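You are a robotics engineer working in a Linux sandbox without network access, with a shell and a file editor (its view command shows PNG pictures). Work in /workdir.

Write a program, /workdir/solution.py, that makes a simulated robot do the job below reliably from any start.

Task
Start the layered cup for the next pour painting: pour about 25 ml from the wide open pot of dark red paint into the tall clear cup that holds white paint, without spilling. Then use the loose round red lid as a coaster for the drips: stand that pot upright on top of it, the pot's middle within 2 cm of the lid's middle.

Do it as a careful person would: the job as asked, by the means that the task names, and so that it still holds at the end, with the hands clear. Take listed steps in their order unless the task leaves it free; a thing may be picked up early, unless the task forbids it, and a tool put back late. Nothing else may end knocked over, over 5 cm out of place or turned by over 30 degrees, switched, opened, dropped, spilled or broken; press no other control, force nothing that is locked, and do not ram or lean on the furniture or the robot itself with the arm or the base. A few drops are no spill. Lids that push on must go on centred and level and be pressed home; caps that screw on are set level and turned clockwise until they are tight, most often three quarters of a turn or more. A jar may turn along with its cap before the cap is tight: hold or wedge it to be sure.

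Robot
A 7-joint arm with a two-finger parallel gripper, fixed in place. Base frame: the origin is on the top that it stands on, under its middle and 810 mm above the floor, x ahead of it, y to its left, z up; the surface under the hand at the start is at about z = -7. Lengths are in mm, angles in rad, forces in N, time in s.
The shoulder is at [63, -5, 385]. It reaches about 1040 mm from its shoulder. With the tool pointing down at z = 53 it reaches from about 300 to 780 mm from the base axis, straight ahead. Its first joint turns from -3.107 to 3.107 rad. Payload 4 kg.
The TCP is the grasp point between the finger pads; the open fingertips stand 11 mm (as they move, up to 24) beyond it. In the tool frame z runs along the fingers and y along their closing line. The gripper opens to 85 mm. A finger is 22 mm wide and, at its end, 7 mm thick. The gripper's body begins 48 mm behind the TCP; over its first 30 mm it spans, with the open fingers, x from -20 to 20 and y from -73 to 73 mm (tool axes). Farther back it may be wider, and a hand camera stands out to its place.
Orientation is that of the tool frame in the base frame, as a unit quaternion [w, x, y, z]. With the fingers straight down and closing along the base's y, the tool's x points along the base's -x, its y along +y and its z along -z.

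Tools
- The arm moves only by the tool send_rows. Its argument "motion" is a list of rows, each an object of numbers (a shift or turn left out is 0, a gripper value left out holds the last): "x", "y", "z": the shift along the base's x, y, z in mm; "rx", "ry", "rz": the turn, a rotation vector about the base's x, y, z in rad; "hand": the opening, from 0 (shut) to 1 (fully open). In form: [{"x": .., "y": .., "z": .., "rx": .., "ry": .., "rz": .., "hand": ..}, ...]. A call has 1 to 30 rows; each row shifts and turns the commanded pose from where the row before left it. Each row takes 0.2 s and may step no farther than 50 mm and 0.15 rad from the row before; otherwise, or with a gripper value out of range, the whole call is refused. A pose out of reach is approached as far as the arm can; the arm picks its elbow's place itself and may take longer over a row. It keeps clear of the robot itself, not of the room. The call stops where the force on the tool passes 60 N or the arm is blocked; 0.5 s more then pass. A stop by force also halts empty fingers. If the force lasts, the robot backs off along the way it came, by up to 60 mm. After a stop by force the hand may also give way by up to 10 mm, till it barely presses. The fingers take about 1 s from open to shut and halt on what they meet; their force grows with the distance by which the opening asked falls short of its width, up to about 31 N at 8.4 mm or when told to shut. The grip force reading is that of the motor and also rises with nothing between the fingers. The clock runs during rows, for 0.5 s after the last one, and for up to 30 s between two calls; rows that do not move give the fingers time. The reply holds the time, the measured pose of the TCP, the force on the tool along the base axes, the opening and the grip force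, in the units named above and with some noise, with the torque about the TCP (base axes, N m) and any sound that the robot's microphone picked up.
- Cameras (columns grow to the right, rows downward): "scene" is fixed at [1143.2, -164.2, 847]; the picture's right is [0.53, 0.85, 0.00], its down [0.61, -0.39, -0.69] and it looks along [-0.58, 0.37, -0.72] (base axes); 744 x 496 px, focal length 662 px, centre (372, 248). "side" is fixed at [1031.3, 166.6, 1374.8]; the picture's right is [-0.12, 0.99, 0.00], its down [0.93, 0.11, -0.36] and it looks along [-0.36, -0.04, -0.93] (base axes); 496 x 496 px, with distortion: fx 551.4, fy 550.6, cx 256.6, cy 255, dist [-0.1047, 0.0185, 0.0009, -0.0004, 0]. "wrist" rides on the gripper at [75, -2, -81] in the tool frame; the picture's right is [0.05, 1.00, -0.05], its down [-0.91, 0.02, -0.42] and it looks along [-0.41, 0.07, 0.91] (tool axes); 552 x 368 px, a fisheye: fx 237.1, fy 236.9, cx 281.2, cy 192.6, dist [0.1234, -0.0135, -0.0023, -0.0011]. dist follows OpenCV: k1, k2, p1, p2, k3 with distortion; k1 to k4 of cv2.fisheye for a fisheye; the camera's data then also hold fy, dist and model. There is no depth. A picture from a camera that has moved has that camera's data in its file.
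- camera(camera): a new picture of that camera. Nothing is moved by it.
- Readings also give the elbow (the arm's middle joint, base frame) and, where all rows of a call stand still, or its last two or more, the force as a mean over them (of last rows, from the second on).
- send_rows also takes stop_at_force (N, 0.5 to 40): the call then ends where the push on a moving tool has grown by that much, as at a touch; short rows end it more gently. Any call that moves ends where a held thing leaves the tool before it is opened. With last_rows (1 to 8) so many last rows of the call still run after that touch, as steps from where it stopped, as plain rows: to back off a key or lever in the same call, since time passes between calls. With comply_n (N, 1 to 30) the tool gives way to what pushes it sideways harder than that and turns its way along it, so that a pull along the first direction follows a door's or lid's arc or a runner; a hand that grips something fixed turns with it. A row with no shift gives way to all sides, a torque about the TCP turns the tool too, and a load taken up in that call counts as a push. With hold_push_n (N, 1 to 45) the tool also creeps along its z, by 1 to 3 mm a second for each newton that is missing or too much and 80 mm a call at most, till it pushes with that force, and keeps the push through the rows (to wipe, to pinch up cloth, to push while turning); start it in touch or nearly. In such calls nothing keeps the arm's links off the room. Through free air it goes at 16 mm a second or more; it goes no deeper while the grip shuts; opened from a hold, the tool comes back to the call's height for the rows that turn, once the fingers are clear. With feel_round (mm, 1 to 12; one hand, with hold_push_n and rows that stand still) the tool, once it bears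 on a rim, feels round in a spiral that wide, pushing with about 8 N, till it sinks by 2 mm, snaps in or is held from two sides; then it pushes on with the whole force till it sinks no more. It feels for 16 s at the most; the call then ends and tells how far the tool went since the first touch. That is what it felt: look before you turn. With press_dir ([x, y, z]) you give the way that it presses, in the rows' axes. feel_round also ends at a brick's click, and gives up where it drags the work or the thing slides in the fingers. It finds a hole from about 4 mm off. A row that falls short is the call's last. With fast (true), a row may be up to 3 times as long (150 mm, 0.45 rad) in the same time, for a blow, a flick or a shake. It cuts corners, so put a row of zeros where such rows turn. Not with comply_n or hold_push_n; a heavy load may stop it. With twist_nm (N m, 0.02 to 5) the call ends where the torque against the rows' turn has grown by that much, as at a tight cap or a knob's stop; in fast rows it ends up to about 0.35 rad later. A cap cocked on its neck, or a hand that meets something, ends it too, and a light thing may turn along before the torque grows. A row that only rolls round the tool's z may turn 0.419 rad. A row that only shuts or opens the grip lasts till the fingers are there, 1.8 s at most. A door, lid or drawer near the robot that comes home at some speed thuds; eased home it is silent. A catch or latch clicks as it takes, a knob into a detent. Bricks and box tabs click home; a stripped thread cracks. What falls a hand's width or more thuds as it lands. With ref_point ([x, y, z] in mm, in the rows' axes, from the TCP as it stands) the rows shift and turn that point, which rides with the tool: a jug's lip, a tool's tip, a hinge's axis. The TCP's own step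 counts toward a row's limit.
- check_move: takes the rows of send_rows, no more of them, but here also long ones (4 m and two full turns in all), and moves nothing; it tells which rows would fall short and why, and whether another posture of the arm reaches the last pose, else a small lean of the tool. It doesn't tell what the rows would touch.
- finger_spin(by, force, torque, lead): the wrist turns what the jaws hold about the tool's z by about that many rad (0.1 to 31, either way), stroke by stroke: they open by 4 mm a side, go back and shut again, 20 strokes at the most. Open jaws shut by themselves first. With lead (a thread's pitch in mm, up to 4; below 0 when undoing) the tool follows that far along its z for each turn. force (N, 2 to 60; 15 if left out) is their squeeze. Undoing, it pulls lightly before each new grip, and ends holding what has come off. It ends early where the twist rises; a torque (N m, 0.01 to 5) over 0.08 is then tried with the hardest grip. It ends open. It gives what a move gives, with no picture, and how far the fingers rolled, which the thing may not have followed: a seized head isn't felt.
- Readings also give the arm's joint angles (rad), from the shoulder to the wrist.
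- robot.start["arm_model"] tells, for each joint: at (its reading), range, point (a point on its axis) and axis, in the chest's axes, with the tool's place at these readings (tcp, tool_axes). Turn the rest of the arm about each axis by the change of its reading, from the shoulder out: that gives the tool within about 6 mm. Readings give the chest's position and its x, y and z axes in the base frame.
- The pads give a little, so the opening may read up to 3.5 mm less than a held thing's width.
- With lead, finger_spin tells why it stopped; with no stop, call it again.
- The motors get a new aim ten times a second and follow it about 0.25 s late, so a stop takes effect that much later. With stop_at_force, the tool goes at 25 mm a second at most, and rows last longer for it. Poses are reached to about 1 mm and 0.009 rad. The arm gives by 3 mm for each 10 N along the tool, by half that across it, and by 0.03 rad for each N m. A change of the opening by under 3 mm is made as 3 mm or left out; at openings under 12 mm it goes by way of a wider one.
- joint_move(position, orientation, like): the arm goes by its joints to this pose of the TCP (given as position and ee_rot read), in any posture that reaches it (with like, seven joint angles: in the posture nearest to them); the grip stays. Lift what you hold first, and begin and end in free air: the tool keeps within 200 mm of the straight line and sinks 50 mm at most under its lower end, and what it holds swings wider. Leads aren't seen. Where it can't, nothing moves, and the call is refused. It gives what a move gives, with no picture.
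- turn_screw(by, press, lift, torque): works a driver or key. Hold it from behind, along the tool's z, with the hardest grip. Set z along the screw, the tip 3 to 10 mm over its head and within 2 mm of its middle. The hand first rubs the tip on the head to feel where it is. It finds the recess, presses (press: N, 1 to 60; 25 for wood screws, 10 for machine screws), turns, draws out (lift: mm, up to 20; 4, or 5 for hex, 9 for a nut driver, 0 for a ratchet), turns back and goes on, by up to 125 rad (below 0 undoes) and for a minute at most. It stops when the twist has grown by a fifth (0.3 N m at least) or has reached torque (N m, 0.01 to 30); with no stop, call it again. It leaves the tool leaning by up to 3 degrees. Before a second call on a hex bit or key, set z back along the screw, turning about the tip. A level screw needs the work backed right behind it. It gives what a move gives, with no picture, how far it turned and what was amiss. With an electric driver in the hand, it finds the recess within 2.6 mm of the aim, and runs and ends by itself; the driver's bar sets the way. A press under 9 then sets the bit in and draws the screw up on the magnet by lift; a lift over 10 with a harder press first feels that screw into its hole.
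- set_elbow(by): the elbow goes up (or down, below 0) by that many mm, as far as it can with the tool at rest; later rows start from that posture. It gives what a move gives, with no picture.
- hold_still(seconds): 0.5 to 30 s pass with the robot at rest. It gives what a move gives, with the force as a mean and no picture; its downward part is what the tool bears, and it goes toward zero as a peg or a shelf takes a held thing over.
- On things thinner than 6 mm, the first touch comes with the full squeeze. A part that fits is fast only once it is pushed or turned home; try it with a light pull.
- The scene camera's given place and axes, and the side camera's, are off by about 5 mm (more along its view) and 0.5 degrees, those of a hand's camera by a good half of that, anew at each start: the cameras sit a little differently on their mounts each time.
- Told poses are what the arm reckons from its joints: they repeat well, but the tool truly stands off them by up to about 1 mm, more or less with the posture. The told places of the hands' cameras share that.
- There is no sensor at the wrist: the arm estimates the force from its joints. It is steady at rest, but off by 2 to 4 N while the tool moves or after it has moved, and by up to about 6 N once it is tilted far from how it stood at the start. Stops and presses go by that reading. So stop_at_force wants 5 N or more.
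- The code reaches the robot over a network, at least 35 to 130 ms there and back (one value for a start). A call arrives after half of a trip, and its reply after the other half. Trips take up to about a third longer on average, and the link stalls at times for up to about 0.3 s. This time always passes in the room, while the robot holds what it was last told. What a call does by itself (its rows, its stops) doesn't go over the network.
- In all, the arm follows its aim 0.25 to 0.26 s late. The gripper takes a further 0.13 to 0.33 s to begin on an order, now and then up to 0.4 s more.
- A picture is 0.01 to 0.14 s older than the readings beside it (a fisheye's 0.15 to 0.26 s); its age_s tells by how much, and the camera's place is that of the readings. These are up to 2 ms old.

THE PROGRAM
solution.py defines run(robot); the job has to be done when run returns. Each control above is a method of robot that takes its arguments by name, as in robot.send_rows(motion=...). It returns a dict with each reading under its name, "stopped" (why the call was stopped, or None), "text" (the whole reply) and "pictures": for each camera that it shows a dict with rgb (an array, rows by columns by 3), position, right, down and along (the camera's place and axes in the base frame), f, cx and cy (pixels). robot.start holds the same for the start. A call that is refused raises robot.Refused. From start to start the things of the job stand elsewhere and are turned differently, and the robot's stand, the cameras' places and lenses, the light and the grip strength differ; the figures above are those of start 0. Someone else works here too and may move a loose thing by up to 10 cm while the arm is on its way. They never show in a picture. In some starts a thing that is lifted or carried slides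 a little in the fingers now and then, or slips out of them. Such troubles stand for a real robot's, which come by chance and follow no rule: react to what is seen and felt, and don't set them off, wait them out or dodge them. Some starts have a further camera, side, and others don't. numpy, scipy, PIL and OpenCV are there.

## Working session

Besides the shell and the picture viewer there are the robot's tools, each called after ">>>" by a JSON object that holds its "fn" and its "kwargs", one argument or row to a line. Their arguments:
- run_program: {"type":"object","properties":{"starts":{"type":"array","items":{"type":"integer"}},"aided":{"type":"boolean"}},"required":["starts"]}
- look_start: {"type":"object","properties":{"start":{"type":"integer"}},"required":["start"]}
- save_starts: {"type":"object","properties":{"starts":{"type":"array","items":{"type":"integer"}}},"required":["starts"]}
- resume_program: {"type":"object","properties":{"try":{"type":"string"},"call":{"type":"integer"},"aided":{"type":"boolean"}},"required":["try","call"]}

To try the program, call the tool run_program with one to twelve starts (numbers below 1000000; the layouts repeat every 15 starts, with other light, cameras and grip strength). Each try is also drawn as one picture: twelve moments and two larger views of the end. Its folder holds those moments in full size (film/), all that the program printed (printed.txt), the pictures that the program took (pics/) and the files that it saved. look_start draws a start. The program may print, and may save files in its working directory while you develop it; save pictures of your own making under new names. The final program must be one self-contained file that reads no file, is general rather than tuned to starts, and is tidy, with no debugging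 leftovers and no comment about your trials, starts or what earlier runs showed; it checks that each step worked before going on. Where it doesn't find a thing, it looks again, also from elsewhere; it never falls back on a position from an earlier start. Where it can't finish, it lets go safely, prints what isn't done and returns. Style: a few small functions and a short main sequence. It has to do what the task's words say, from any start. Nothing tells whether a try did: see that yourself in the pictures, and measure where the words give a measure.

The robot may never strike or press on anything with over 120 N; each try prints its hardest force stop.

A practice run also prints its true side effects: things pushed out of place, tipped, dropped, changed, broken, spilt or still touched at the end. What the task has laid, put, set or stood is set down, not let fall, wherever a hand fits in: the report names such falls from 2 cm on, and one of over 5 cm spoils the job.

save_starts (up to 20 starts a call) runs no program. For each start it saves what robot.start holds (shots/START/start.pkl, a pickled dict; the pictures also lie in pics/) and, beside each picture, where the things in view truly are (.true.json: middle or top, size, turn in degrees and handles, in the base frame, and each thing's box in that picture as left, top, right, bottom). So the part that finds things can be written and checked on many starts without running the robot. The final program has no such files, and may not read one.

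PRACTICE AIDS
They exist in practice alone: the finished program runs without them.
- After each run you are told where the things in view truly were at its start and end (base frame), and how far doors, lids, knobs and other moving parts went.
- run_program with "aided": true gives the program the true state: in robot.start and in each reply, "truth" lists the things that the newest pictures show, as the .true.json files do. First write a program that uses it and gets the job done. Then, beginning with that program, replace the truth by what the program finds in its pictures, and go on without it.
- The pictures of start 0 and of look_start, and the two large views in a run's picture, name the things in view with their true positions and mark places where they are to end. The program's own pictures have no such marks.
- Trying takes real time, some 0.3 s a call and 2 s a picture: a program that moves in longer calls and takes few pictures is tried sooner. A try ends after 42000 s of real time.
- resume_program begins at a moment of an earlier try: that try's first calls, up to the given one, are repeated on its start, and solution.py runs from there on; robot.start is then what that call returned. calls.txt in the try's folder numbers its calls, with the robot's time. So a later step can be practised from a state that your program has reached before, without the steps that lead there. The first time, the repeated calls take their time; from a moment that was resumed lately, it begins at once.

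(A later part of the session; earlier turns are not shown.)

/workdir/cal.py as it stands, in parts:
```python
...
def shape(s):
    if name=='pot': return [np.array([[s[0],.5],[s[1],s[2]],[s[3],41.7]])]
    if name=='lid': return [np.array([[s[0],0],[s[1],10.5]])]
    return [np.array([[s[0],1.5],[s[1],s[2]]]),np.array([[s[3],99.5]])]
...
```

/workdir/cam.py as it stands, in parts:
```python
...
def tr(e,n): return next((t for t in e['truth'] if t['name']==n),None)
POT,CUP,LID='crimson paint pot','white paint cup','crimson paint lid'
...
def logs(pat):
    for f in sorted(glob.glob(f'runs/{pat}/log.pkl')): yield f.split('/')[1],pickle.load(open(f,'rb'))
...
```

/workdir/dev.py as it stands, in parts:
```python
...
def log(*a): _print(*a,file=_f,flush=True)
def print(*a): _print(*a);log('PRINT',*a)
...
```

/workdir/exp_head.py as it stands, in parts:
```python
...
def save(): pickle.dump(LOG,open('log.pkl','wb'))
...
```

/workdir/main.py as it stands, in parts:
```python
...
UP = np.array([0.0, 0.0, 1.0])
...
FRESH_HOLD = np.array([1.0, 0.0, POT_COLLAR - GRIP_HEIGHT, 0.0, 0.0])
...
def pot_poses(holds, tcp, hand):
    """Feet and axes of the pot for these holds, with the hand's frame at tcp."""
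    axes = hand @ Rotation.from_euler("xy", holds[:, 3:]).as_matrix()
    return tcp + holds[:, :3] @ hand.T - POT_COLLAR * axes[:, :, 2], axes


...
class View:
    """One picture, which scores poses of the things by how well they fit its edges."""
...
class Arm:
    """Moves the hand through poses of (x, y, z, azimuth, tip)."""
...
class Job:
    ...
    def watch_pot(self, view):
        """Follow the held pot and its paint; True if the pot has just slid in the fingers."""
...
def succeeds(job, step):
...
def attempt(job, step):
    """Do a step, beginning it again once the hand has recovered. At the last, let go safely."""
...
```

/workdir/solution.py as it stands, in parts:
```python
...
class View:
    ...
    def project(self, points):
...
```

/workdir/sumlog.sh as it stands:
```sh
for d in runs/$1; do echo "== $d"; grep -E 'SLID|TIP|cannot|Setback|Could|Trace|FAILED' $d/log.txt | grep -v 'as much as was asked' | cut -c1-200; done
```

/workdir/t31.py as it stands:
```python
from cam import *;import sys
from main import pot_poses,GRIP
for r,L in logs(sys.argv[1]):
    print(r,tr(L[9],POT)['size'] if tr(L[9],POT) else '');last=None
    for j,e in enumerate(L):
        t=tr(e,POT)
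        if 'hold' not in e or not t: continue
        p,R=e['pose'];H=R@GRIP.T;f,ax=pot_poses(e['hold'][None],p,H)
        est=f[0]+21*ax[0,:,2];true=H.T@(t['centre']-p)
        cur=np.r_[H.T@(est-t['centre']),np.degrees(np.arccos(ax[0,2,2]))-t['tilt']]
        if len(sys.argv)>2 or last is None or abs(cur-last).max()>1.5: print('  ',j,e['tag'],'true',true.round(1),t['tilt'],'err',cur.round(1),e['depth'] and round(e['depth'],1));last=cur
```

```bash
cd /workdir && bash sumlog.sh '023*'; python3 t31.py '023*'; cat > t67.py <<'E'
from cam import *;import re,glob
# true tilt during the last full tip against the aimed tilt and the gauge
rows=[]
for pat in ('013*','014*','017*','018*','019*','023*'):
  for r,L in logs(pat):
    d=r if r.startswith('runs') else 'runs/'+r
    try: txt=open(d+'/log.txt').read()
    except Exception as e: print(e);continue
    tips=re.findall(r'TIP ([\d.]+)',txt);ms=re.findall(r'TIPPED (\w+).*missing ([-\d.]+)',txt)
    if not tips: continue
    tt=[tr(e,POT)['tilt'] for e in L if e['tag']=='tip' and tr(e,POT) and tr(e,POT)['tilt']>35]
    n=len(re.findall(r'watch.*SLID',txt.split('TIPPED')[0]))
    if len(tips)==1 and ms[0][0]=='True': rows.append((n>0,tt[-1]-float(tips[0]),-float(ms[0][1]),tt[-1]))
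    else: print(r,tips,ms,tt[-1])
a=np.array(rows,float)
for k in (0,1):
    b=a[a[:,0]==k];print('slid',k,len(b),'tilt err',b[:,1].mean().round(2),b[:,1].std().round(2),'true tilt',b[:,3].mean().round(1),b[:,3].std().round(2),'gauge',b[:,2].mean().round(2),b[:,2].std().round(2),'corr',np.corrcoef(b[:,1],b[:,2])[0,1].round(2))
print(a[a[:,0]==1][:,1:].round(1).tolist())
E
python3 t67.py
```

```text
== runs/023_start45000
watch 11 bring_to_cup 51.4 [ 3.76 -1.96 11.92] [-0.86  1.09] SLID True [27.6]
TIP 47.0 goal 18.2 [28.6 28.6 28.3 27.6 26.7]
watch 18 tip 71.7 [ 0.93 -2.   11.81] [-2.14 -0.5 ] SLID True [18.1]
TIPPED True [18.5 18.5 18.5] missing 0.8
== runs/023_start45009
  move [485.21   0.84 226.61   1.05   0.  ] err [ -0.7   0.6 -74.3] [-0.29, 0.641, 0.021, 2.1, -1.011, 0.522, 2.274] 53.8 42.6 stopped in row 8: the held thing left the tool; the commanded pose is now
PRINT Setback: stopped in row 8: the held thing left the tool; the commanded pose is now the measured one
watch 16 pick_up 72.3 [ 0.54  0.72 12.5 ] [-1.96 -0.9 ] SLID True [25.6]
TIP 49.5 goal 16.8 [28.4 28.5 27.3 27.1 25.6 25.7 26.2]
TIPPED True [15.7 16.1 16.1] missing -1.7
  cannot [358.2   85.11  22.7    2.11  -0.  ]
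  cannot [358.44  85.09  22.7    2.37  -0.  ]
  cannot [357.98  85.19  22.7    1.85  -0.  ]
watch 28 stand_on_lid 113.4 [-1.97  1.06 17.79] [ 0.33 -5.11] SLID False [15.9]
== runs/023_start45012
TIP 46.8 goal 18.3 [28.1 28.1 28.4 28.9 28.8]
watch 20 tip 85.9 [-2.81  0.71 12.63] [ 0.65 -3.59] SLID False [13.3]
TIPPED True [17.7 17.5 19.7] missing -1.4
watch 24 stand_on_lid 101.5 [-4.24  0.99 15.31] [ 1.36 -2.67] SLID True [19.9]
== runs/023_start587319
watch 9 pick_up 46.6 [3.28 2.1  5.69] [-0.01  1.32] SLID True [29.]
TIP 46.2 goal 18.6 [28.8 29.  28.3 28.6 28.7]
TIPPED True [17.5 17.8 17.7] missing -2.3
023_start45000 [64.0, 62.0, 42.0]
   8 pick_up true [ 1.7 -0.2 -6.6] 0 err [ 1.  -1.1  0.8  0.1] 28.6
   11 bring_to_cup true [ 2.4 -1.4 -5.1] 4 err [ 1.  -0.8  0.  -2.8] 27.6
   13 tip true [ 1.4 -1.4 -6.2] 48 err [ 2.2 -0.8  1.3 -1. ] 26.7
   18 tip true [ 0.4 -1.9 -5.9] 21 err [ 0.7 -0.8  0.7 -2.4] 18.1
023_start45009 [64.0, 62.0, 42.0]
   8 pick_up true [-1.  -0.3 -3.5] 1 err [ 1.   1.5 -2.1 -0.9] 28.4
023_start45012 [64.0, 62.0, 42.0]
   10 pick_up true [-3.1  0.4 -0.9] 0 err [ 2.1  0.  -5.6  0.2] 28.1
   20 tip true [-4.1 -0.2  0.6] 16 err [ 2.3  1.1 -4.9 -2.4] 13.3
   24 stand_on_lid true [-5.9  0.4  4.1] 1 err [ 2.5  1.  -5.8  0.7] 19.9
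023_start587319 [64.0, 62.0, 42.0]
   8 pick_up true [ 0.4  0.2 -6.3] 0 err [ 2.7  1.8 -1.7  0. ] 28.8
   11 bring_to_cup true [  0.9  -0.  -10. ] 2 err [ 1.9  1.6 -1.3 -1.5] 28.6
   18 tip true [-1.  -0.2 -9.5] 21 err [ 2.   1.8 -2.3 -3.7] 17.2
013_start15 ['48.5', '51.3'] [('True', '5.4'), ('True', '0.5')] 53
014_start21 ['49.4'] [('False', '-0.6')] 53
014_start26 ['44.6', '44.6'] [('False', '6.2'), ('True', '-1.7')] 47
017_start6 ['44.3', '47.2'] [('True', '7.3'), ('False', '0.6')] 46
017_start9 ['47.7', '47.7'] [('False', '2.5'), ('True', '-1.6')] 49
slid 0 21 tilt err 0.15 0.57 true tilt 47.9 0.71 gauge -0.35 1.7 corr 0.26
slid 1 13 tilt err 0.55 1.37 true tilt 47.8 1.7 gauge -0.25 2.15 corr 0.44
[[-0.8, -0.3, 46.0], [-0.6, -0.7, 45.0], [3.4, 1.1, 51.0], [1.0, -0.8, 48.0], [0.1, -6.1, 48.0], [0.8, 2.1, 48.0], [-2.0, -2.3, 45.0], [-0.2, 0.2, 48.0], [1.0, -1.0, 49.0], [1.0, -0.8, 48.0], [0.5, 1.7, 50.0], [0.2, 1.4, 47.0], [2.8, 2.3, 49.0]]
```

```bash
cd /workdir && cat > dev4.py <<'E'

def run(robot):
    st=dict(robot.start);view=View(st['pictures']['wrist'])
    j=Job.__new__(Job);j.arm=Arm(robot);j.cameras=['scene','wrist'];j.start_bearing=0.
    j.places={'pot':np.array([481.,3,-2]),'cup':np.array([685.,26,-2]),'lid':np.array([358.,85,-2])}
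    j.hold=FRESH_HOLD
    j.places['pot']=pot_poses(j.hold[None],j.arm.position,j.arm.hand)[0][0]-35*UP
    j.leads={k:[v] for k,v in j.places.items()}
    j.holding=j.held_well=True;j.leans=[];j.depths=[28.4];j.goal_depth=None;j.tip_sense=1;j.extra_tilt=0.;j.flowed_out=False
    print('opening',st['opening'],j.arm.position,[t for t in st.get('truth') or [] if 'crimson paint pot' in str(t)])
    j.watch_pot(view);print('hold',j.hold,j.held_well)
    succeeds(j,j.recover)
    attempt(j,j.pour) and attempt(j,j.stand_on_lid)
E
cat main.py dev4.py dev.py > solution.py
```

```text
(no output)
```

>>> {"fn": "resume_program", "kwargs": {
  "try": "022_start45009",
  "call": 83,
  "aided": true
}}

```text
start 45009: the program crashed; ended at 99 s after 0 calls; force stops 0; side effects: pot crimson is still touched; picture: runs/024_start45009/film.png
truly, at the start (base frame, mm): crimson paint pot middle [486.0, 0.0, 18.0], turned -1.0 degrees; white paint cup middle [685.0, 26.0, 47.0], turned -91.0 degrees; crimson paint lid middle [358.0, 85.0, 2.0], turned 18.0 degrees; blower impeller middle [229.0, 311.0, 55.0], turned to -0.0 degrees (shut 0.0, open 360.0); blower switch middle [218.0, 349.0, 54.0], turned to 8.0 degrees (shut 8.0, open -8.0); wet painted panel middle [348.0, 459.0, 14.0], turned -25.0 degrees; mini blower middle [259.0, 318.0, 30.0], turned 22.0 degrees; battery pack middle [237.0, 268.0, 29.0], turned 22.0 degrees
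truly, at the end (base frame, mm): crimson paint pot middle [477.0, 6.0, 28.0], turned 9.0 degrees; white paint cup middle [685.0, 26.0, 47.0], turned -91.0 degrees; crimson paint lid middle [358.0, 85.0, 2.0], turned 18.0 degrees; battery pack middle [237.0, 268.0, 29.0], turned 22.0 degrees; mini blower middle [259.0, 318.0, 30.0], turned 22.0 degrees; blower impeller middle [229.0, 311.0, 55.0], turned to -0.0 degrees (shut 0.0, open 360.0); blower switch middle [218.0, 349.0, 54.0], turned to 8.0 degrees (shut 8.0, open -8.0)
truly, parts that move: blower impeller turns from 0 (shut) to 360 (open) degrees: -0 at the start, -0 to -0 on the way, -0 at the end; blower switch turns from 8 (shut) to -8 (open) degrees: 8 at the start, 8 to 8 on the way, 8 at the end
opening 62.0 [476.4   4.5  57. ] [{'name': 'crimson paint pot', 'centre': [477.0, 6.0, 28.0], 'size': [64.0, 62.0, 42.0], 'yaw': 9.0, 'tilt': 2, 'foot_top_z': [5.0, 50.0]}]
Traceback (most recent call last):
  File "solution.py", line 707, in run
    try: _run(robot)
         ~~~~^^^^^^^
  File "solution.py", line 661, in run
    j.watch_pot(view);print('hold',j.hold,j.held_well)
    ~~~~~~~~~~~^^^^^^
  File "solution.py", line 673, in w
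    r=o(self,*a,**k);post(self,r,*a,**k);return r
                     ~~~~^^^^^^^^^^^^^^^
  File "solution.py", line 698, in _w
    LOG[-1].update(hold=s.hold,slid=r,depth=s.depths[-1] if s.depths else None)
    ~~~^^^^
IndexError: list index out of range
```

```bash
cd /workdir && sed -i "s/j.watch_pot(view);/j.watch_pot(j.arm.look());/" dev4.py && cat main.py dev4.py dev.py > solution.py
```

```text
(no output)
```

>>> {"fn": "resume_program", "kwargs": {
  "try": "022_start45009",
  "call": 83,
  "aided": true
}}

```text
start 45009: the program ran to its end; ended at 240 s after 120 calls; force stops 0; side effects: none; picture: runs/025_start45009/film.png
truly, at the start (base frame, mm): crimson paint pot middle [486.0, 0.0, 18.0], turned -1.0 degrees; white paint cup middle [685.0, 26.0, 47.0], turned -91.0 degrees; crimson paint lid middle [358.0, 85.0, 2.0], turned 18.0 degrees; blower impeller middle [229.0, 311.0, 55.0], turned to -0.0 degrees (shut 0.0, open 360.0); blower switch middle [218.0, 349.0, 54.0], turned to 8.0 degrees (shut 8.0, open -8.0); wet painted panel middle [348.0, 459.0, 14.0], turned -25.0 degrees; mini blower middle [259.0, 318.0, 30.0], turned 22.0 degrees; battery pack middle [237.0, 268.0, 29.0], turned 22.0 degrees
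truly, at the end (base frame, mm): crimson paint pot middle [357.0, 85.0, 29.0], turned -140.0 degrees; white paint cup middle [685.0, 26.0, 47.0], turned -91.0 degrees; crimson paint lid middle [358.0, 85.0, 2.0], turned 18.0 degrees; battery pack middle [237.0, 268.0, 29.0], turned 22.0 degrees; blower impeller middle [229.0, 311.0, 55.0], turned to -0.0 degrees (shut 0.0, open 360.0); mini blower middle [259.0, 318.0, 30.0], turned 22.0 degrees; blower switch middle [218.0, 349.0, 54.0], turned to 8.0 degrees (shut 8.0, open -8.0); wet painted panel middle [348.0, 459.0, 14.0], turned -25.0 degrees
truly, parts that move: blower impeller turns from 0 (shut) to 360 (open) degrees: -0 at the start, -0 to -0 on the way, -0 at the end; blower switch turns from 8 (shut) to -8 (open) degrees: 8 at the start, 8 to 8 on the way, 8 at the end
opening 62.0 [476.5   4.4  56.9] [{'name': 'crimson paint pot', 'centre': [477.0, 6.0, 28.0], 'size': [64.0, 62.0, 42.0], 'yaw': 9.0, 'tilt': 2, 'foot_top_z': [5.0, 50.0]}]
hold [  2.23   1.2  -14.92  -0.01   0.05] False
Setback: stopped in row 8: the held thing left the tool; the commanded pose is now the measured one
Poured about 27 of 25 ml.
The pot stands on the lid, 2 mm from its middle.
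```

```bash
cd /workdir && head -14 $(ls -d runs/02[5-9]_start45009 | tail -1)/log.txt | cut -c1-230
```

```text
PRINT opening 62.0 [476.5   4.4  56.9] [{'name': 'crimson paint pot', 'centre': [477.0, 6.0, 28.0], 'size': [64.0, 62.0, 42.0], 'yaw': 9.0, 'tilt': 2, 'foot_top_z': [5.0, 50.0]}]
watch 0  98.7 [  2.23   1.2  -14.92] [-0.59  2.71] SLID False [20.6]
PRINT hold [  2.23   1.2  -14.92  -0.01   0.05] False
  move [476.31   2.42  33.7    1.06  -0.05] err [ 0.3  1.1 14.4] [-0.649, 1.002, -0.45, 2.101, -1.145, 0.093, 2.608] 62.0 102.2 stopped in row 8: the force on the tool changed by as much as was asked; the commanded pose now lies o
  move [476.6    3.5  205.     1.06  -0.02] err [-0.1 -0.2  0.2] [-0.36, 0.513, -0.044, 2.087, -0.815, 0.611, 2.077] 85.0 106.2  
plan [477.02   5.37  -5.1 ] 75
  move [ 493.29 -113.29  226.9     1.32    0.  ] err [-0.3 -0.8 -0.3] [-0.527, 0.616, 0.03, 1.735, -0.527, 0.995, 2.204] 85.0 108.2  
  move [406.06 -91.12 226.9    1.32   0.  ] err [-0.6 -0.7 -0.4] [-0.597, 0.475, 0.026, 2.026, -0.555, 0.887, 2.344] 85.0 111.1  
  identify [476.48   5.6   -3.45   0.99] 0.87
found pot [476.48   5.6   -3.45]
plan [476.48   5.6   -3.45] 60
  move [476.     4.72 153.55   1.06   0.  ] err [-0.5 -0.7 -0.6] [-0.379, 0.637, -0.101, 2.115, -0.916, 0.466, 2.197] 85.0 114.7  
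confirmed pot [476.32   5.8   -4.71] 0.87
  move [475.83   4.93  72.29   1.06   0.  ] err [ 0.5 -0.8 -0.1] [-0.55, 0.892, -0.34, 2.114, -1.084, 0.188, 2.466] 85.0 117.7  
```

```bash
cd /workdir && cp main.py solution.py && cp main.py main_v6.py && awk 'length>100' solution.py; grep -nE 'open\(|pickle|truth' solution.py; python3 -c "import solution; print('ok')"; tail -30 solution.py
```

```text
ok
        check(offset < 14, "the pot stands off the lid's middle")
        print(f"The pot stands on the lid, {offset:.0f} mm from its middle.")


def succeeds(job, step):
    try:
        step()
    except (Setback, job.arm.robot.Refused) as setback:
        print(f"Setback: {setback}")
        return False
    return True


def attempt(job, step):
    """Do a step, beginning it again once the hand has recovered. At the last, let go safely."""
    for tries in range(10):
        if (tries == 0 or succeeds(job, job.recover)) and succeeds(job, step):
            return True
    for _ in range(3):
        if succeeds(job, lambda: job.recover(keep_pot=False)):
            break
    return False


def run(robot):
    job = Job(robot)
    if not (attempt(job, job.survey) and attempt(job, job.pour)):
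        print("Not done: pouring 25 ml into the cup, and standing the pot on the lid.")
    elif not attempt(job, job.stand_on_lid):
        print("Not done: standing the pot on the lid.")
```

>>> {"fn": "run_program", "kwargs": {
  "starts": [60000,60001,60002,60003,60004,60005,60006,60009,60011,60012,60013,60014]
}}

```text
start 60000: the program ran to its end; ended at 172 s after 134 calls; force stops 0; side effects: none; picture: runs/026_start60000/film.png
truly, at the start (base frame, mm): crimson paint pot middle [709.0, -25.0, 11.0], turned -7.0 degrees; white paint cup middle [903.0, 205.0, 40.0], turned 23.0 degrees; crimson paint lid middle [370.0, 92.0, -4.0], turned -20.0 degrees; blower impeller middle [313.0, 275.0, 49.0], turned to -0.0 degrees (shut 0.0, open 360.0); blower switch middle [302.0, 314.0, 47.0], turned to 8.0 degrees (shut 8.0, open -8.0); battery pack middle [321.0, 232.0, 22.0], turned 21.0 degrees; mini blower middle [343.0, 283.0, 24.0], turned 21.0 degrees
truly, at the end (base frame, mm): crimson paint pot middle [367.0, 91.0, 22.0], turned 121.0 degrees; white paint cup middle [903.0, 205.0, 40.0], turned 23.0 degrees; crimson paint lid middle [370.0, 92.0, -4.0], turned -20.0 degrees; battery pack middle [321.0, 232.0, 22.0], turned 21.0 degrees; blower impeller middle [313.0, 275.0, 49.0], turned to -0.0 degrees (shut 0.0, open 360.0); mini blower middle [343.0, 283.0, 24.0], turned 21.0 degrees; blower switch middle [302.0, 314.0, 47.0], turned to 8.0 degrees (shut 8.0, open -8.0)
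truly, parts that move: blower impeller turns from 0 (shut) to 360 (open) degrees: -0 at the start, -0 to -0 on the way, -0 at the end; blower switch turns from 8 (shut) to -8 (open) degrees: 8 at the start, 8 to 8 on the way, 8 at the end; kitchen scale tare button slides from 0 (shut) to 2 (open) mm: -0 at the start, -0 to -0 on the way, -0 at the end
Setback: the pot slid in the fingers
Setback: the pot slid in the fingers
Poured about 25 of 25 ml.
The pot stands on the lid, 4 mm from its middle.

start 60001: the program ran to its end; ended at 102 s after 79 calls; force stops 0; side effects: none; picture: runs/026_start60001/film.png
truly, at the start (base frame, mm): crimson paint pot middle [447.0, -288.0, 15.0], turned -37.0 degrees; white paint cup middle [689.0, -480.0, 44.0], turned -62.0 degrees; crimson paint lid middle [279.0, -197.0, -1.0], turned 11.0 degrees; blower impeller middle [331.0, -15.0, 52.0], turned to -0.0 degrees (shut 0.0, open 360.0); blower switch middle [345.0, 22.0, 51.0], turned to 8.0 degrees (shut 8.0, open -8.0); battery pack middle [313.0, -55.0, 26.0], turned -14.0 degrees; mini blower middle [360.0, -27.0, 28.0], turned -14.0 degrees
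truly, at the end (base frame, mm): crimson paint pot middle [279.0, -196.0, 26.0], turned 104.0 degrees; white paint cup middle [689.0, -480.0, 44.0], turned -62.0 degrees; crimson paint lid middle [279.0, -197.0, -1.0], turned 11.0 degrees; battery pack middle [313.0, -55.0, 26.0], turned -14.0 degrees; blower impeller middle [331.0, -15.0, 52.0], turned to -0.0 degrees (shut 0.0, open 360.0); mini blower middle [360.0, -27.0, 28.0], turned -14.0 degrees; blower switch middle [345.0, 22.0, 51.0], turned to 8.0 degrees (shut 8.0, open -8.0)
truly, parts that move: blower impeller turns from 0 (shut) to 360 (open) degrees: -0 at the start, -0 to -0 on the way, -0 at the end; blower switch turns from 8 (shut) to -8 (open) degrees: 8 at the start, 8 to 8 on the way, 8 at the end; kitchen scale tare button slides from 0 (shut) to 2 (open) mm: -0 at the start, -0 to -0 on the way, -0 at the end
Poured about 23 of 25 ml.
The pot stands on the lid, 3 mm from its middle.

start 60002: the program ran to its end; ended at 101 s after 79 calls; force stops 0; side effects: none; picture: runs/026_start60002/film.png
truly, at the start (base frame, mm): crimson paint pot middle [431.0, -91.0, 17.0], turned -100.0 degrees; white paint cup middle [673.0, -67.0, 46.0], turned -99.0 degrees; crimson paint lid middle [361.0, -7.0, 1.0], turned -42.0 degrees
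truly, at the end (base frame, mm): crimson paint pot middle [361.0, -6.0, 28.0], turned -56.0 degrees; white paint cup middle [673.0, -67.0, 46.0], turned -99.0 degrees; crimson paint lid middle [361.0, -7.0, 1.0], turned -42.0 degrees; battery pack middle [412.0, 142.0, 28.0], turned 69.0 degrees; blower impeller middle [374.0, 164.0, 54.0], turned to -0.0 degrees (shut 0.0, open 360.0); mini blower middle [389.0, 192.0, 29.0], turned 69.0 degrees; blower switch middle [339.0, 182.0, 53.0], turned to 8.0 degrees (shut 8.0, open -8.0)
truly, parts that move: blower impeller turns from 0 (shut) to 360 (open) degrees: -0 at the start, -0 to -0 on the way, -0 at the end; blower switch turns from 8 (shut) to -8 (open) degrees: 8 at the start, 8 to 8 on the way, 8 at the end
Poured about 25 of 25 ml.
The pot stands on the lid, 3 mm from its middle.

start 60003: the program ran to its end; ended at 99 s after 79 calls; force stops 0; side effects: none; picture: runs/026_start60003/film.png
truly, at the start (base frame, mm): crimson paint pot middle [443.0, 419.0, 13.0], turned -4.0 degrees; white paint cup middle [401.0, 280.0, 41.0], turned 50.0 degrees; crimson paint lid middle [569.0, 528.0, -3.0], turned -117.0 degrees
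truly, at the end (base frame, mm): crimson paint pot middle [568.0, 529.0, 23.0], turned -110.0 degrees; white paint cup middle [401.0, 280.0, 41.0], turned 50.0 degrees; crimson paint lid middle [569.0, 528.0, -3.0], turned -117.0 degrees; battery pack middle [726.0, 479.0, 24.0], turned -80.0 degrees; blower impeller middle [770.0, 479.0, 50.0], turned to -0.0 degrees (shut 0.0, open 360.0); mini blower middle [771.0, 448.0, 25.0], turned -80.0 degrees; blower switch middle [809.0, 481.0, 49.0], turned to 8.0 degrees (shut 8.0, open -8.0); thin white paint pot middle [487.0, 33.0, 17.0], turned -6.0 degrees; thin white paint lid middle [487.0, 33.0, -3.0], turned -6.0 degrees; wet painted panel middle [842.0, 220.0, 8.0], turned -89.0 degrees
truly, parts that move: blower impeller turns from 0 (shut) to 360 (open) degrees: -0 at the start, -0 to -0 on the way, -0 at the end; blower switch turns from 8 (shut) to -8 (open) degrees: 8 at the start, 8 to 8 on the way, 8 at the end
Poured about 21 of 25 ml.
The pot stands on the lid, 1 mm from its middle.

start 60004: the program ran to its end; ended at 98 s after 79 calls; force stops 0; side effects: none; picture: runs/026_start60004/film.png
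truly, at the start (base frame, mm): crimson paint pot middle [385.0, 308.0, 19.0], turned -13.0 degrees; white paint cup middle [181.0, 207.0, 47.0], turned -135.0 degrees; crimson paint lid middle [627.0, 486.0, 3.0], turned 172.0 degrees; thin white paint pot middle [510.0, 6.0, 23.0], turned -10.0 degrees; magenta paint pot middle [563.0, -33.0, 23.0], turned 154.0 degrees; thin white paint lid middle [511.0, 7.0, 3.0], turned -15.0 degrees
truly, at the end (base frame, mm): crimson paint pot middle [627.0, 485.0, 29.0], turned -86.0 degrees; white paint cup middle [181.0, 207.0, 47.0], turned -135.0 degrees; crimson paint lid middle [627.0, 486.0, 3.0], turned 172.0 degrees; battery pack middle [732.0, 382.0, 30.0], turned -107.0 degrees; blower impeller middle [771.0, 362.0, 56.0], turned to -0.0 degrees (shut 0.0, open 360.0); mini blower middle [758.0, 334.0, 31.0], turned -107.0 degrees; blower switch middle [807.0, 346.0, 55.0], turned to 8.0 degrees (shut 8.0, open -8.0); wet painted panel middle [881.0, 207.0, 14.0], turned -153.0 degrees; thin white paint pot middle [510.0, 6.0, 23.0], turned -10.0 degrees; thin white paint lid middle [511.0, 7.0, 3.0], turned -15.0 degrees
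truly, parts that move: blower switch turns from 8 (shut) to -8 (open) degrees: 8 at the start, 8 to 8 on the way, 8 at the end; blower impeller turns from 0 (shut) to 360 (open) degrees: -0 at the start, -0 to -0 on the way, -0 at the end; kitchen scale tare button slides from 0 (shut) to 2 (open) mm: -0 at the start, -0 to -0 on the way, -0 at the end
Poured about 23 of 25 ml.
The pot stands on the lid, 1 mm from its middle.

start 60005: the program ran to its end; ended at 102 s after 80 calls; force stops 0; side effects: none; picture: runs/026_start60005/film.png
truly, at the start (base frame, mm): crimson paint pot middle [618.0, 12.0, 19.0], turned 50.0 degrees; white paint cup middle [334.0, 75.0, 48.0], turned -50.0 degrees; crimson paint lid middle [854.0, -54.0, 4.0], turned -135.0 degrees
truly, at the end (base frame, mm): crimson paint pot middle [854.0, -54.0, 30.0], turned 45.0 degrees; white paint cup middle [334.0, 75.0, 48.0], turned -50.0 degrees; crimson paint lid middle [854.0, -54.0, 4.0], turned -135.0 degrees; battery pack middle [873.0, -215.0, 30.0], turned -86.0 degrees; blower impeller middle [917.0, -220.0, 57.0], turned to -0.0 degrees (shut 0.0, open 360.0); mini blower middle [915.0, -251.0, 32.0], turned -86.0 degrees; blower switch middle [956.0, -222.0, 55.0], turned to 8.0 degrees (shut 8.0, open -8.0); wet painted panel middle [881.0, -395.0, 15.0], turned 167.0 degrees; thin white paint pot middle [443.0, -330.0, 24.0], turned -53.0 degrees; thin white paint lid middle [443.0, -330.0, 4.0], turned -53.0 degrees
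truly, parts that move: blower switch turns from 8 (shut) to -8 (open) degrees: 8 at the start, 8 to 8 on the way, 8 at the end; blower impeller turns from 0 (shut) to 360 (open) degrees: -0 at the start, -0 to -0 on the way, -0 at the end; kitchen scale tare button slides from 0 (shut) to 2 (open) mm: -0 at the start, -0 to -0 on the way, -0 at the end
Poured about 25 of 25 ml.
The pot stands on the lid, 2 mm from its middle.

start 60006: the program ran to its end; ended at 102 s after 80 calls; force stops 0; side effects: none; picture: runs/026_start60006/film.png
truly, at the start (base frame, mm): crimson paint pot middle [693.0, -100.0, 14.0], turned 75.0 degrees; white paint cup middle [818.0, -96.0, 43.0], turned 0.0 degrees; crimson paint lid middle [385.0, 42.0, -2.0], turned -58.0 degrees
truly, at the end (base frame, mm): crimson paint pot middle [388.0, 45.0, 25.0], turned -168.0 degrees; white paint cup middle [818.0, -96.0, 43.0], turned 0.0 degrees; crimson paint lid middle [386.0, 43.0, -2.0], turned -59.0 degrees; battery pack middle [365.0, 229.0, 25.0], turned 42.0 degrees; blower impeller middle [342.0, 267.0, 51.0], turned to -0.0 degrees (shut 0.0, open 360.0); mini blower middle [367.0, 284.0, 26.0], turned 42.0 degrees; blower switch middle [319.0, 299.0, 50.0], turned to 8.0 degrees (shut 8.0, open -8.0)
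truly, parts that move: blower impeller turns from 0 (shut) to 360 (open) degrees: -0 at the start, -0 to -0 on the way, -0 at the end; blower switch turns from 8 (shut) to -8 (open) degrees: 8 at the start, 8 to 8 on the way, 8 at the end; kitchen scale tare button slides from 0 (shut) to 2 (open) mm: -0 at the start, -0 to -0 on the way, -0 at the end
Poured about 26 of 25 ml.
The pot stands on the lid, 5 mm from its middle.

start 60009: the program ran to its end; ended at 100 s after 79 calls; force stops 0; side effects: none; picture: runs/026_start60009/film.png
truly, at the start (base frame, mm): crimson paint pot middle [486.0, 0.0, 18.0], turned -1.0 degrees; white paint cup middle [685.0, 26.0, 47.0], turned -91.0 degrees; crimson paint lid middle [358.0, 85.0, 2.0], turned 18.0 degrees; blower impeller middle [229.0, 311.0, 55.0], turned to -0.0 degrees (shut 0.0, open 360.0); blower switch middle [218.0, 349.0, 54.0], turned to 8.0 degrees (shut 8.0, open -8.0); mini blower middle [259.0, 318.0, 30.0], turned 22.0 degrees; battery pack middle [237.0, 268.0, 29.0], turned 22.0 degrees; wet painted panel middle [348.0, 459.0, 14.0], turned -25.0 degrees
truly, at the end (base frame, mm): crimson paint pot middle [357.0, 84.0, 29.0], turned 69.0 degrees; white paint cup middle [685.0, 26.0, 47.0], turned -91.0 degrees; crimson paint lid middle [359.0, 86.0, 2.0], turned 17.0 degrees; battery pack middle [237.0, 268.0, 29.0], turned 22.0 degrees; blower impeller middle [229.0, 311.0, 55.0], turned to -0.0 degrees (shut 0.0, open 360.0); mini blower middle [259.0, 318.0, 30.0], turned 22.0 degrees; blower switch middle [218.0, 349.0, 54.0], turned to 8.0 degrees (shut 8.0, open -8.0)
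truly, parts that move: blower impeller turns from 0 (shut) to 360 (open) degrees: -0 at the start, -0 to -0 on the way, -0 at the end; blower switch turns from 8 (shut) to -8 (open) degrees: 8 at the start, 8 to 8 on the way, 8 at the end
Poured about 25 of 25 ml.
The pot stands on the lid, 2 mm from its middle.

start 60011: the program ran to its end; ended at 124 s after 95 calls; force stops 0; side effects: none; picture: runs/026_start60011/film.png
truly, at the start (base frame, mm): crimson paint pot middle [639.0, -47.0, 21.0], turned 73.0 degrees; white paint cup middle [891.0, 73.0, 50.0], turned 125.0 degrees; crimson paint lid middle [373.0, 52.0, 5.0], turned 8.0 degrees
truly, at the end (base frame, mm): crimson paint pot middle [371.0, 54.0, 32.0], turned -167.0 degrees; white paint cup middle [891.0, 73.0, 50.0], turned 125.0 degrees; crimson paint lid middle [373.0, 52.0, 5.0], turned 8.0 degrees; battery pack middle [380.0, 224.0, 32.0], turned 94.0 degrees; blower impeller middle [337.0, 229.0, 58.0], turned to -0.0 degrees (shut 0.0, open 360.0); mini blower middle [339.0, 259.0, 33.0], turned 94.0 degrees; blower switch middle [297.0, 230.0, 57.0], turned to 8.0 degrees (shut 8.0, open -8.0)
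truly, parts that move: blower impeller turns from 0 (shut) to 360 (open) degrees: -0 at the start, -0 to -0 on the way, -0 at the end; blower switch turns from 8 (shut) to -8 (open) degrees: 8 at the start, 8 to 8 on the way, 8 at the end; kitchen scale tare button slides from 0 (shut) to 2 (open) mm: -0 at the start, -0 to -0 on the way, -0 at the end
Poured about 28 of 25 ml.
The pot stands on the lid, 4 mm from its middle.

start 60012: the program ran to its end; ended at 105 s after 80 calls; force stops 0; side effects: none; picture: runs/026_start60012/film.png
truly, at the start (base frame, mm): crimson paint pot middle [567.0, -82.0, 14.0], turned -179.0 degrees; white paint cup middle [350.0, 62.0, 43.0], turned 88.0 degrees; crimson paint lid middle [866.0, -27.0, -1.0], turned -153.0 degrees
truly, at the end (base frame, mm): crimson paint pot middle [865.0, -28.0, 25.0], turned -175.0 degrees; white paint cup middle [350.0, 62.0, 43.0], turned 88.0 degrees; crimson paint lid middle [866.0, -27.0, -1.0], turned -153.0 degrees; battery pack middle [909.0, -197.0, 26.0], turned -75.0 degrees; blower impeller middle [953.0, -194.0, 52.0], turned to -0.0 degrees (shut 0.0, open 360.0); mini blower middle [957.0, -224.0, 27.0], turned -75.0 degrees; blower switch middle [992.0, -187.0, 50.0], turned to 8.0 degrees (shut 8.0, open -8.0); wet painted panel middle [817.0, -415.0, 10.0], turned 126.0 degrees; thin white paint pot middle [470.0, -331.0, 19.0], turned -50.0 degrees; thin white paint lid middle [470.0, -331.0, -1.0], turned -50.0 degrees
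truly, parts that move: blower impeller turns from 0 (shut) to 360 (open) degrees: -0 at the start, -0 to -0 on the way, -0 at the end; blower switch turns from 8 (shut) to -8 (open) degrees: 8 at the start, 8 to 8 on the way, 8 at the end; kitchen scale tare button slides from 0 (shut) to 2 (open) mm: -0 at the start, -0 to -0 on the way, -0 at the end
Poured about 26 of 25 ml.
The pot stands on the lid, 1 mm from its middle.

start 60013: the program ran to its end; ended at 121 s after 86 calls; force stops 0; side effects: none; picture: runs/026_start60013/film.png
truly, at the start (base frame, mm): crimson paint pot middle [612.0, -107.0, 16.0], turned -112.0 degrees; white paint cup middle [752.0, 52.0, 45.0], turned 36.0 degrees; crimson paint lid middle [357.0, 33.0, 1.0], turned 13.0 degrees
truly, at the end (base frame, mm): crimson paint pot middle [357.0, 34.0, 27.0], turned 23.0 degrees; white paint cup middle [752.0, 52.0, 45.0], turned 36.0 degrees; crimson paint lid middle [358.0, 33.0, 1.0], turned 13.0 degrees; battery pack middle [335.0, 190.0, 27.0], turned 43.0 degrees; blower impeller middle [311.0, 227.0, 54.0], turned to -0.0 degrees (shut 0.0, open 360.0); mini blower middle [336.0, 245.0, 29.0], turned 43.0 degrees; blower switch middle [287.0, 258.0, 52.0], turned to 8.0 degrees (shut 8.0, open -8.0)
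truly, parts that move: blower impeller turns from 0 (shut) to 360 (open) degrees: -0 at the start, -0 to -0 on the way, -0 at the end; blower switch turns from 8 (shut) to -8 (open) degrees: 8 at the start, 8 to 8 on the way, 8 at the end; kitchen scale tare button slides from 0 (shut) to 2 (open) mm: -0 at the start, -0 to -0 on the way, -0 at the end
Poured about 23 of 25 ml.
The pot stands on the lid, 2 mm from its middle.

start 60014: the program ran to its end; ended at 98 s after 79 calls; force stops 0; side effects: none; picture: runs/026_start60014/film.png
truly, at the start (base frame, mm): crimson paint pot middle [403.0, 391.0, 13.0], turned -44.0 degrees; white paint cup middle [307.0, 415.0, 42.0], turned 145.0 degrees; crimson paint lid middle [553.0, 551.0, -2.0], turned -167.0 degrees
truly, at the end (base frame, mm): crimson paint pot middle [554.0, 548.0, 24.0], turned -132.0 degrees; white paint cup middle [307.0, 415.0, 42.0], turned 145.0 degrees; crimson paint lid middle [554.0, 549.0, -3.0], turned -167.0 degrees; battery pack middle [713.0, 444.0, 24.0], turned -23.0 degrees; blower impeller middle [737.0, 481.0, 50.0], turned to -0.0 degrees (shut 0.0, open 360.0); mini blower middle [764.0, 465.0, 26.0], turned -23.0 degrees; blower switch middle [757.0, 515.0, 49.0], turned to 8.0 degrees (shut 8.0, open -8.0); wet painted panel middle [797.0, 310.0, 9.0], turned -166.0 degrees; thin white paint pot middle [513.0, 72.0, 18.0], turned -1.0 degrees; thin white paint lid middle [513.0, 72.0, -3.0], turned -1.0 degrees
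truly, parts that move: blower impeller turns from 0 (shut) to 360 (open) degrees: -0 at the start, -0 to -0 on the way, -0 at the end; blower switch turns from 8 (shut) to -8 (open) degrees: 8 at the start, 8 to 8 on the way, 8 at the end; kitchen scale tare button slides from 0 (shut) to 2 (open) mm: -0 at the start, -0 to -0 on the way, -0 at the end
Poured about 25 of 25 ml.
The pot stands on the lid, 2 mm from its middle.
```

```bash
cd /workdir && cat > t68.py <<'E'
import glob,json,numpy as np,main as m
from PIL import Image,ImageDraw
cups={5:(334,74),6:(818,-96),9:(685,26),11:(891,73),12:(350,62),13:(752,52),14:(307,415),0:(903,204),1:(689,-480),2:(673,-67),3:(401,280),4:(181,207)}
lids={5:(854,-54),6:(386,43),9:(359,86),11:(373,52),12:(866,-27),13:(358,33),14:(554,549),0:(370,92),1:(279,-197),2:(361,-7),3:(569,528),4:(627,486)}
tiles=[]
for d in sorted(glob.glob('runs/026*')):
    s=int(d.split('start')[1])
    j=json.load(open(d+'/pics/000_scene.json'));j['rgb']=np.array(Image.open(d+'/pics/000_scene.png').convert('RGB'));v=m.View(j)
    fs=sorted(glob.glob(d+'/film/*.png'));row=[]
    for f,c in ((fs[0],[*cups[s%15],70.]),(fs[-1],[*cups[s%15],70.]),(fs[-1],[*lids[s%15],25.])):
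        c=np.array(c);p=v.project(c[None])[0];r=105*j['f']/np.linalg.norm(c-v.eye)
        im=Image.open(f).convert('RGB');k=im.width/j['rgb'].shape[1]
        row.append(np.array(im.crop([round(k*x) for x in(p.real-r,p.imag-r,p.real+r,p.imag+r)]).resize((170,170),Image.BICUBIC)))
    im=Image.fromarray(np.hstack(row));ImageDraw.Draw(im).text((3,3),str(s),fill=(255,255,0));tiles.append(np.array(im))
Image.fromarray(np.vstack([np.hstack(tiles[i:i+3]) for i in range(0,len(tiles),3)])).save('v68.png')
E
python3 t68.py; cmp solution.py runs/026_start60000/solution.py && echo same
```

```text
same
```

View /workdir/v68.png

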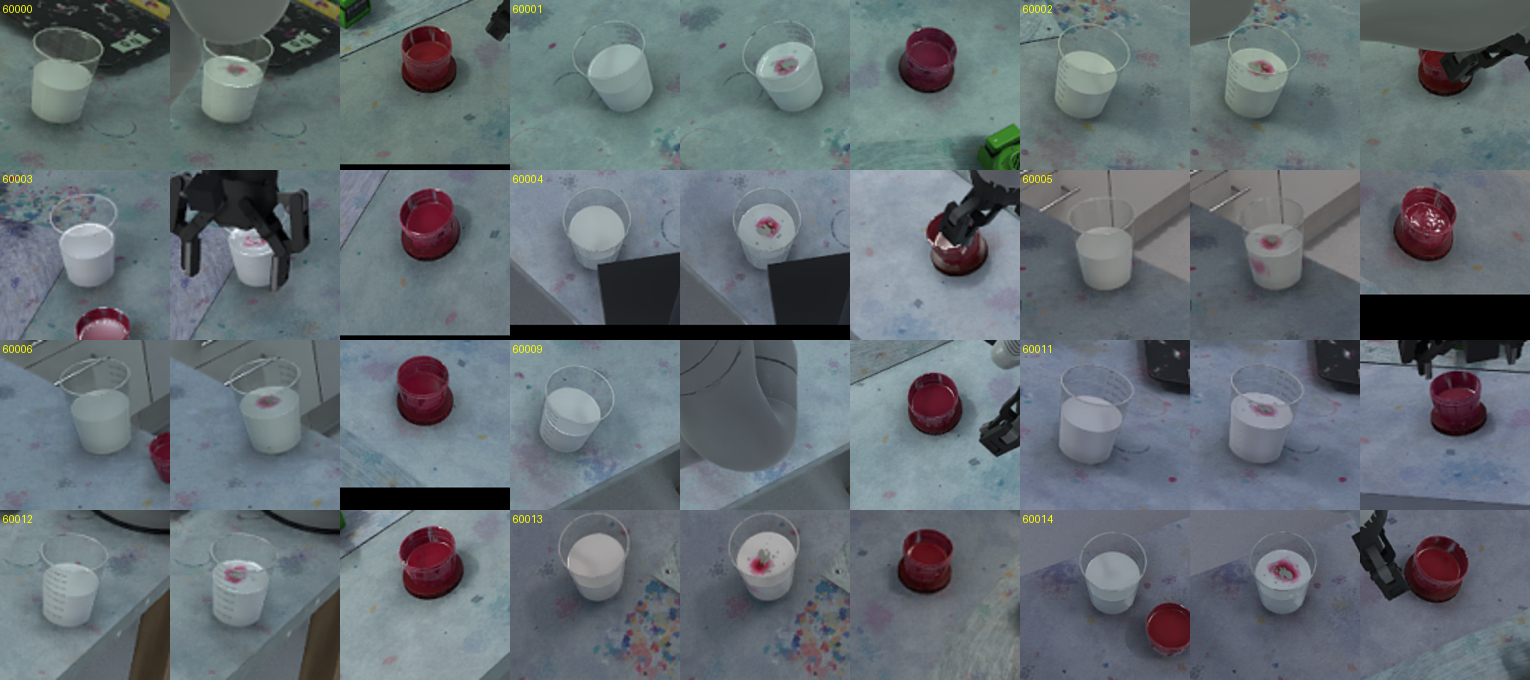

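```bash
cd /workdir && python3 - <<'E'
import glob,json,numpy as np,main as m
from PIL import Image
d='runs/026_start60009';c=np.array([685,26,60.]);row=[]
for p in sorted(glob.glob(d+'/pics/*_wrist.png'))[-8:]:
    j=json.load(open(p[:-3]+'json'));im=Image.open(p).convert('RGB');j['rgb']=np.array(im)
    q=m.View(j).project(c[None])[0];r=60
    row.append(np.array(im.crop([round(x) for x in(q.real-r,q.imag-r,q.real+r,q.imag+r)]).resize((150,150),Image.BICUBIC)))
Image.fromarray(np.hstack(row)).save('v69.png')
E
```

```text
(no output)
```

View /workdir/v69.png

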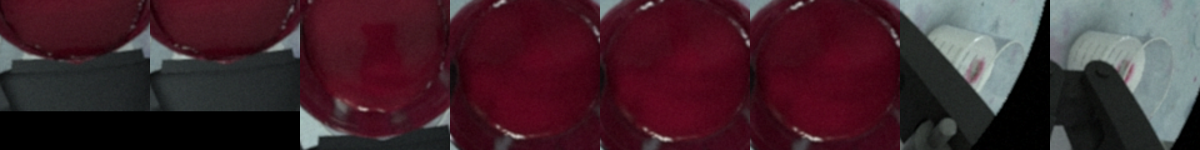

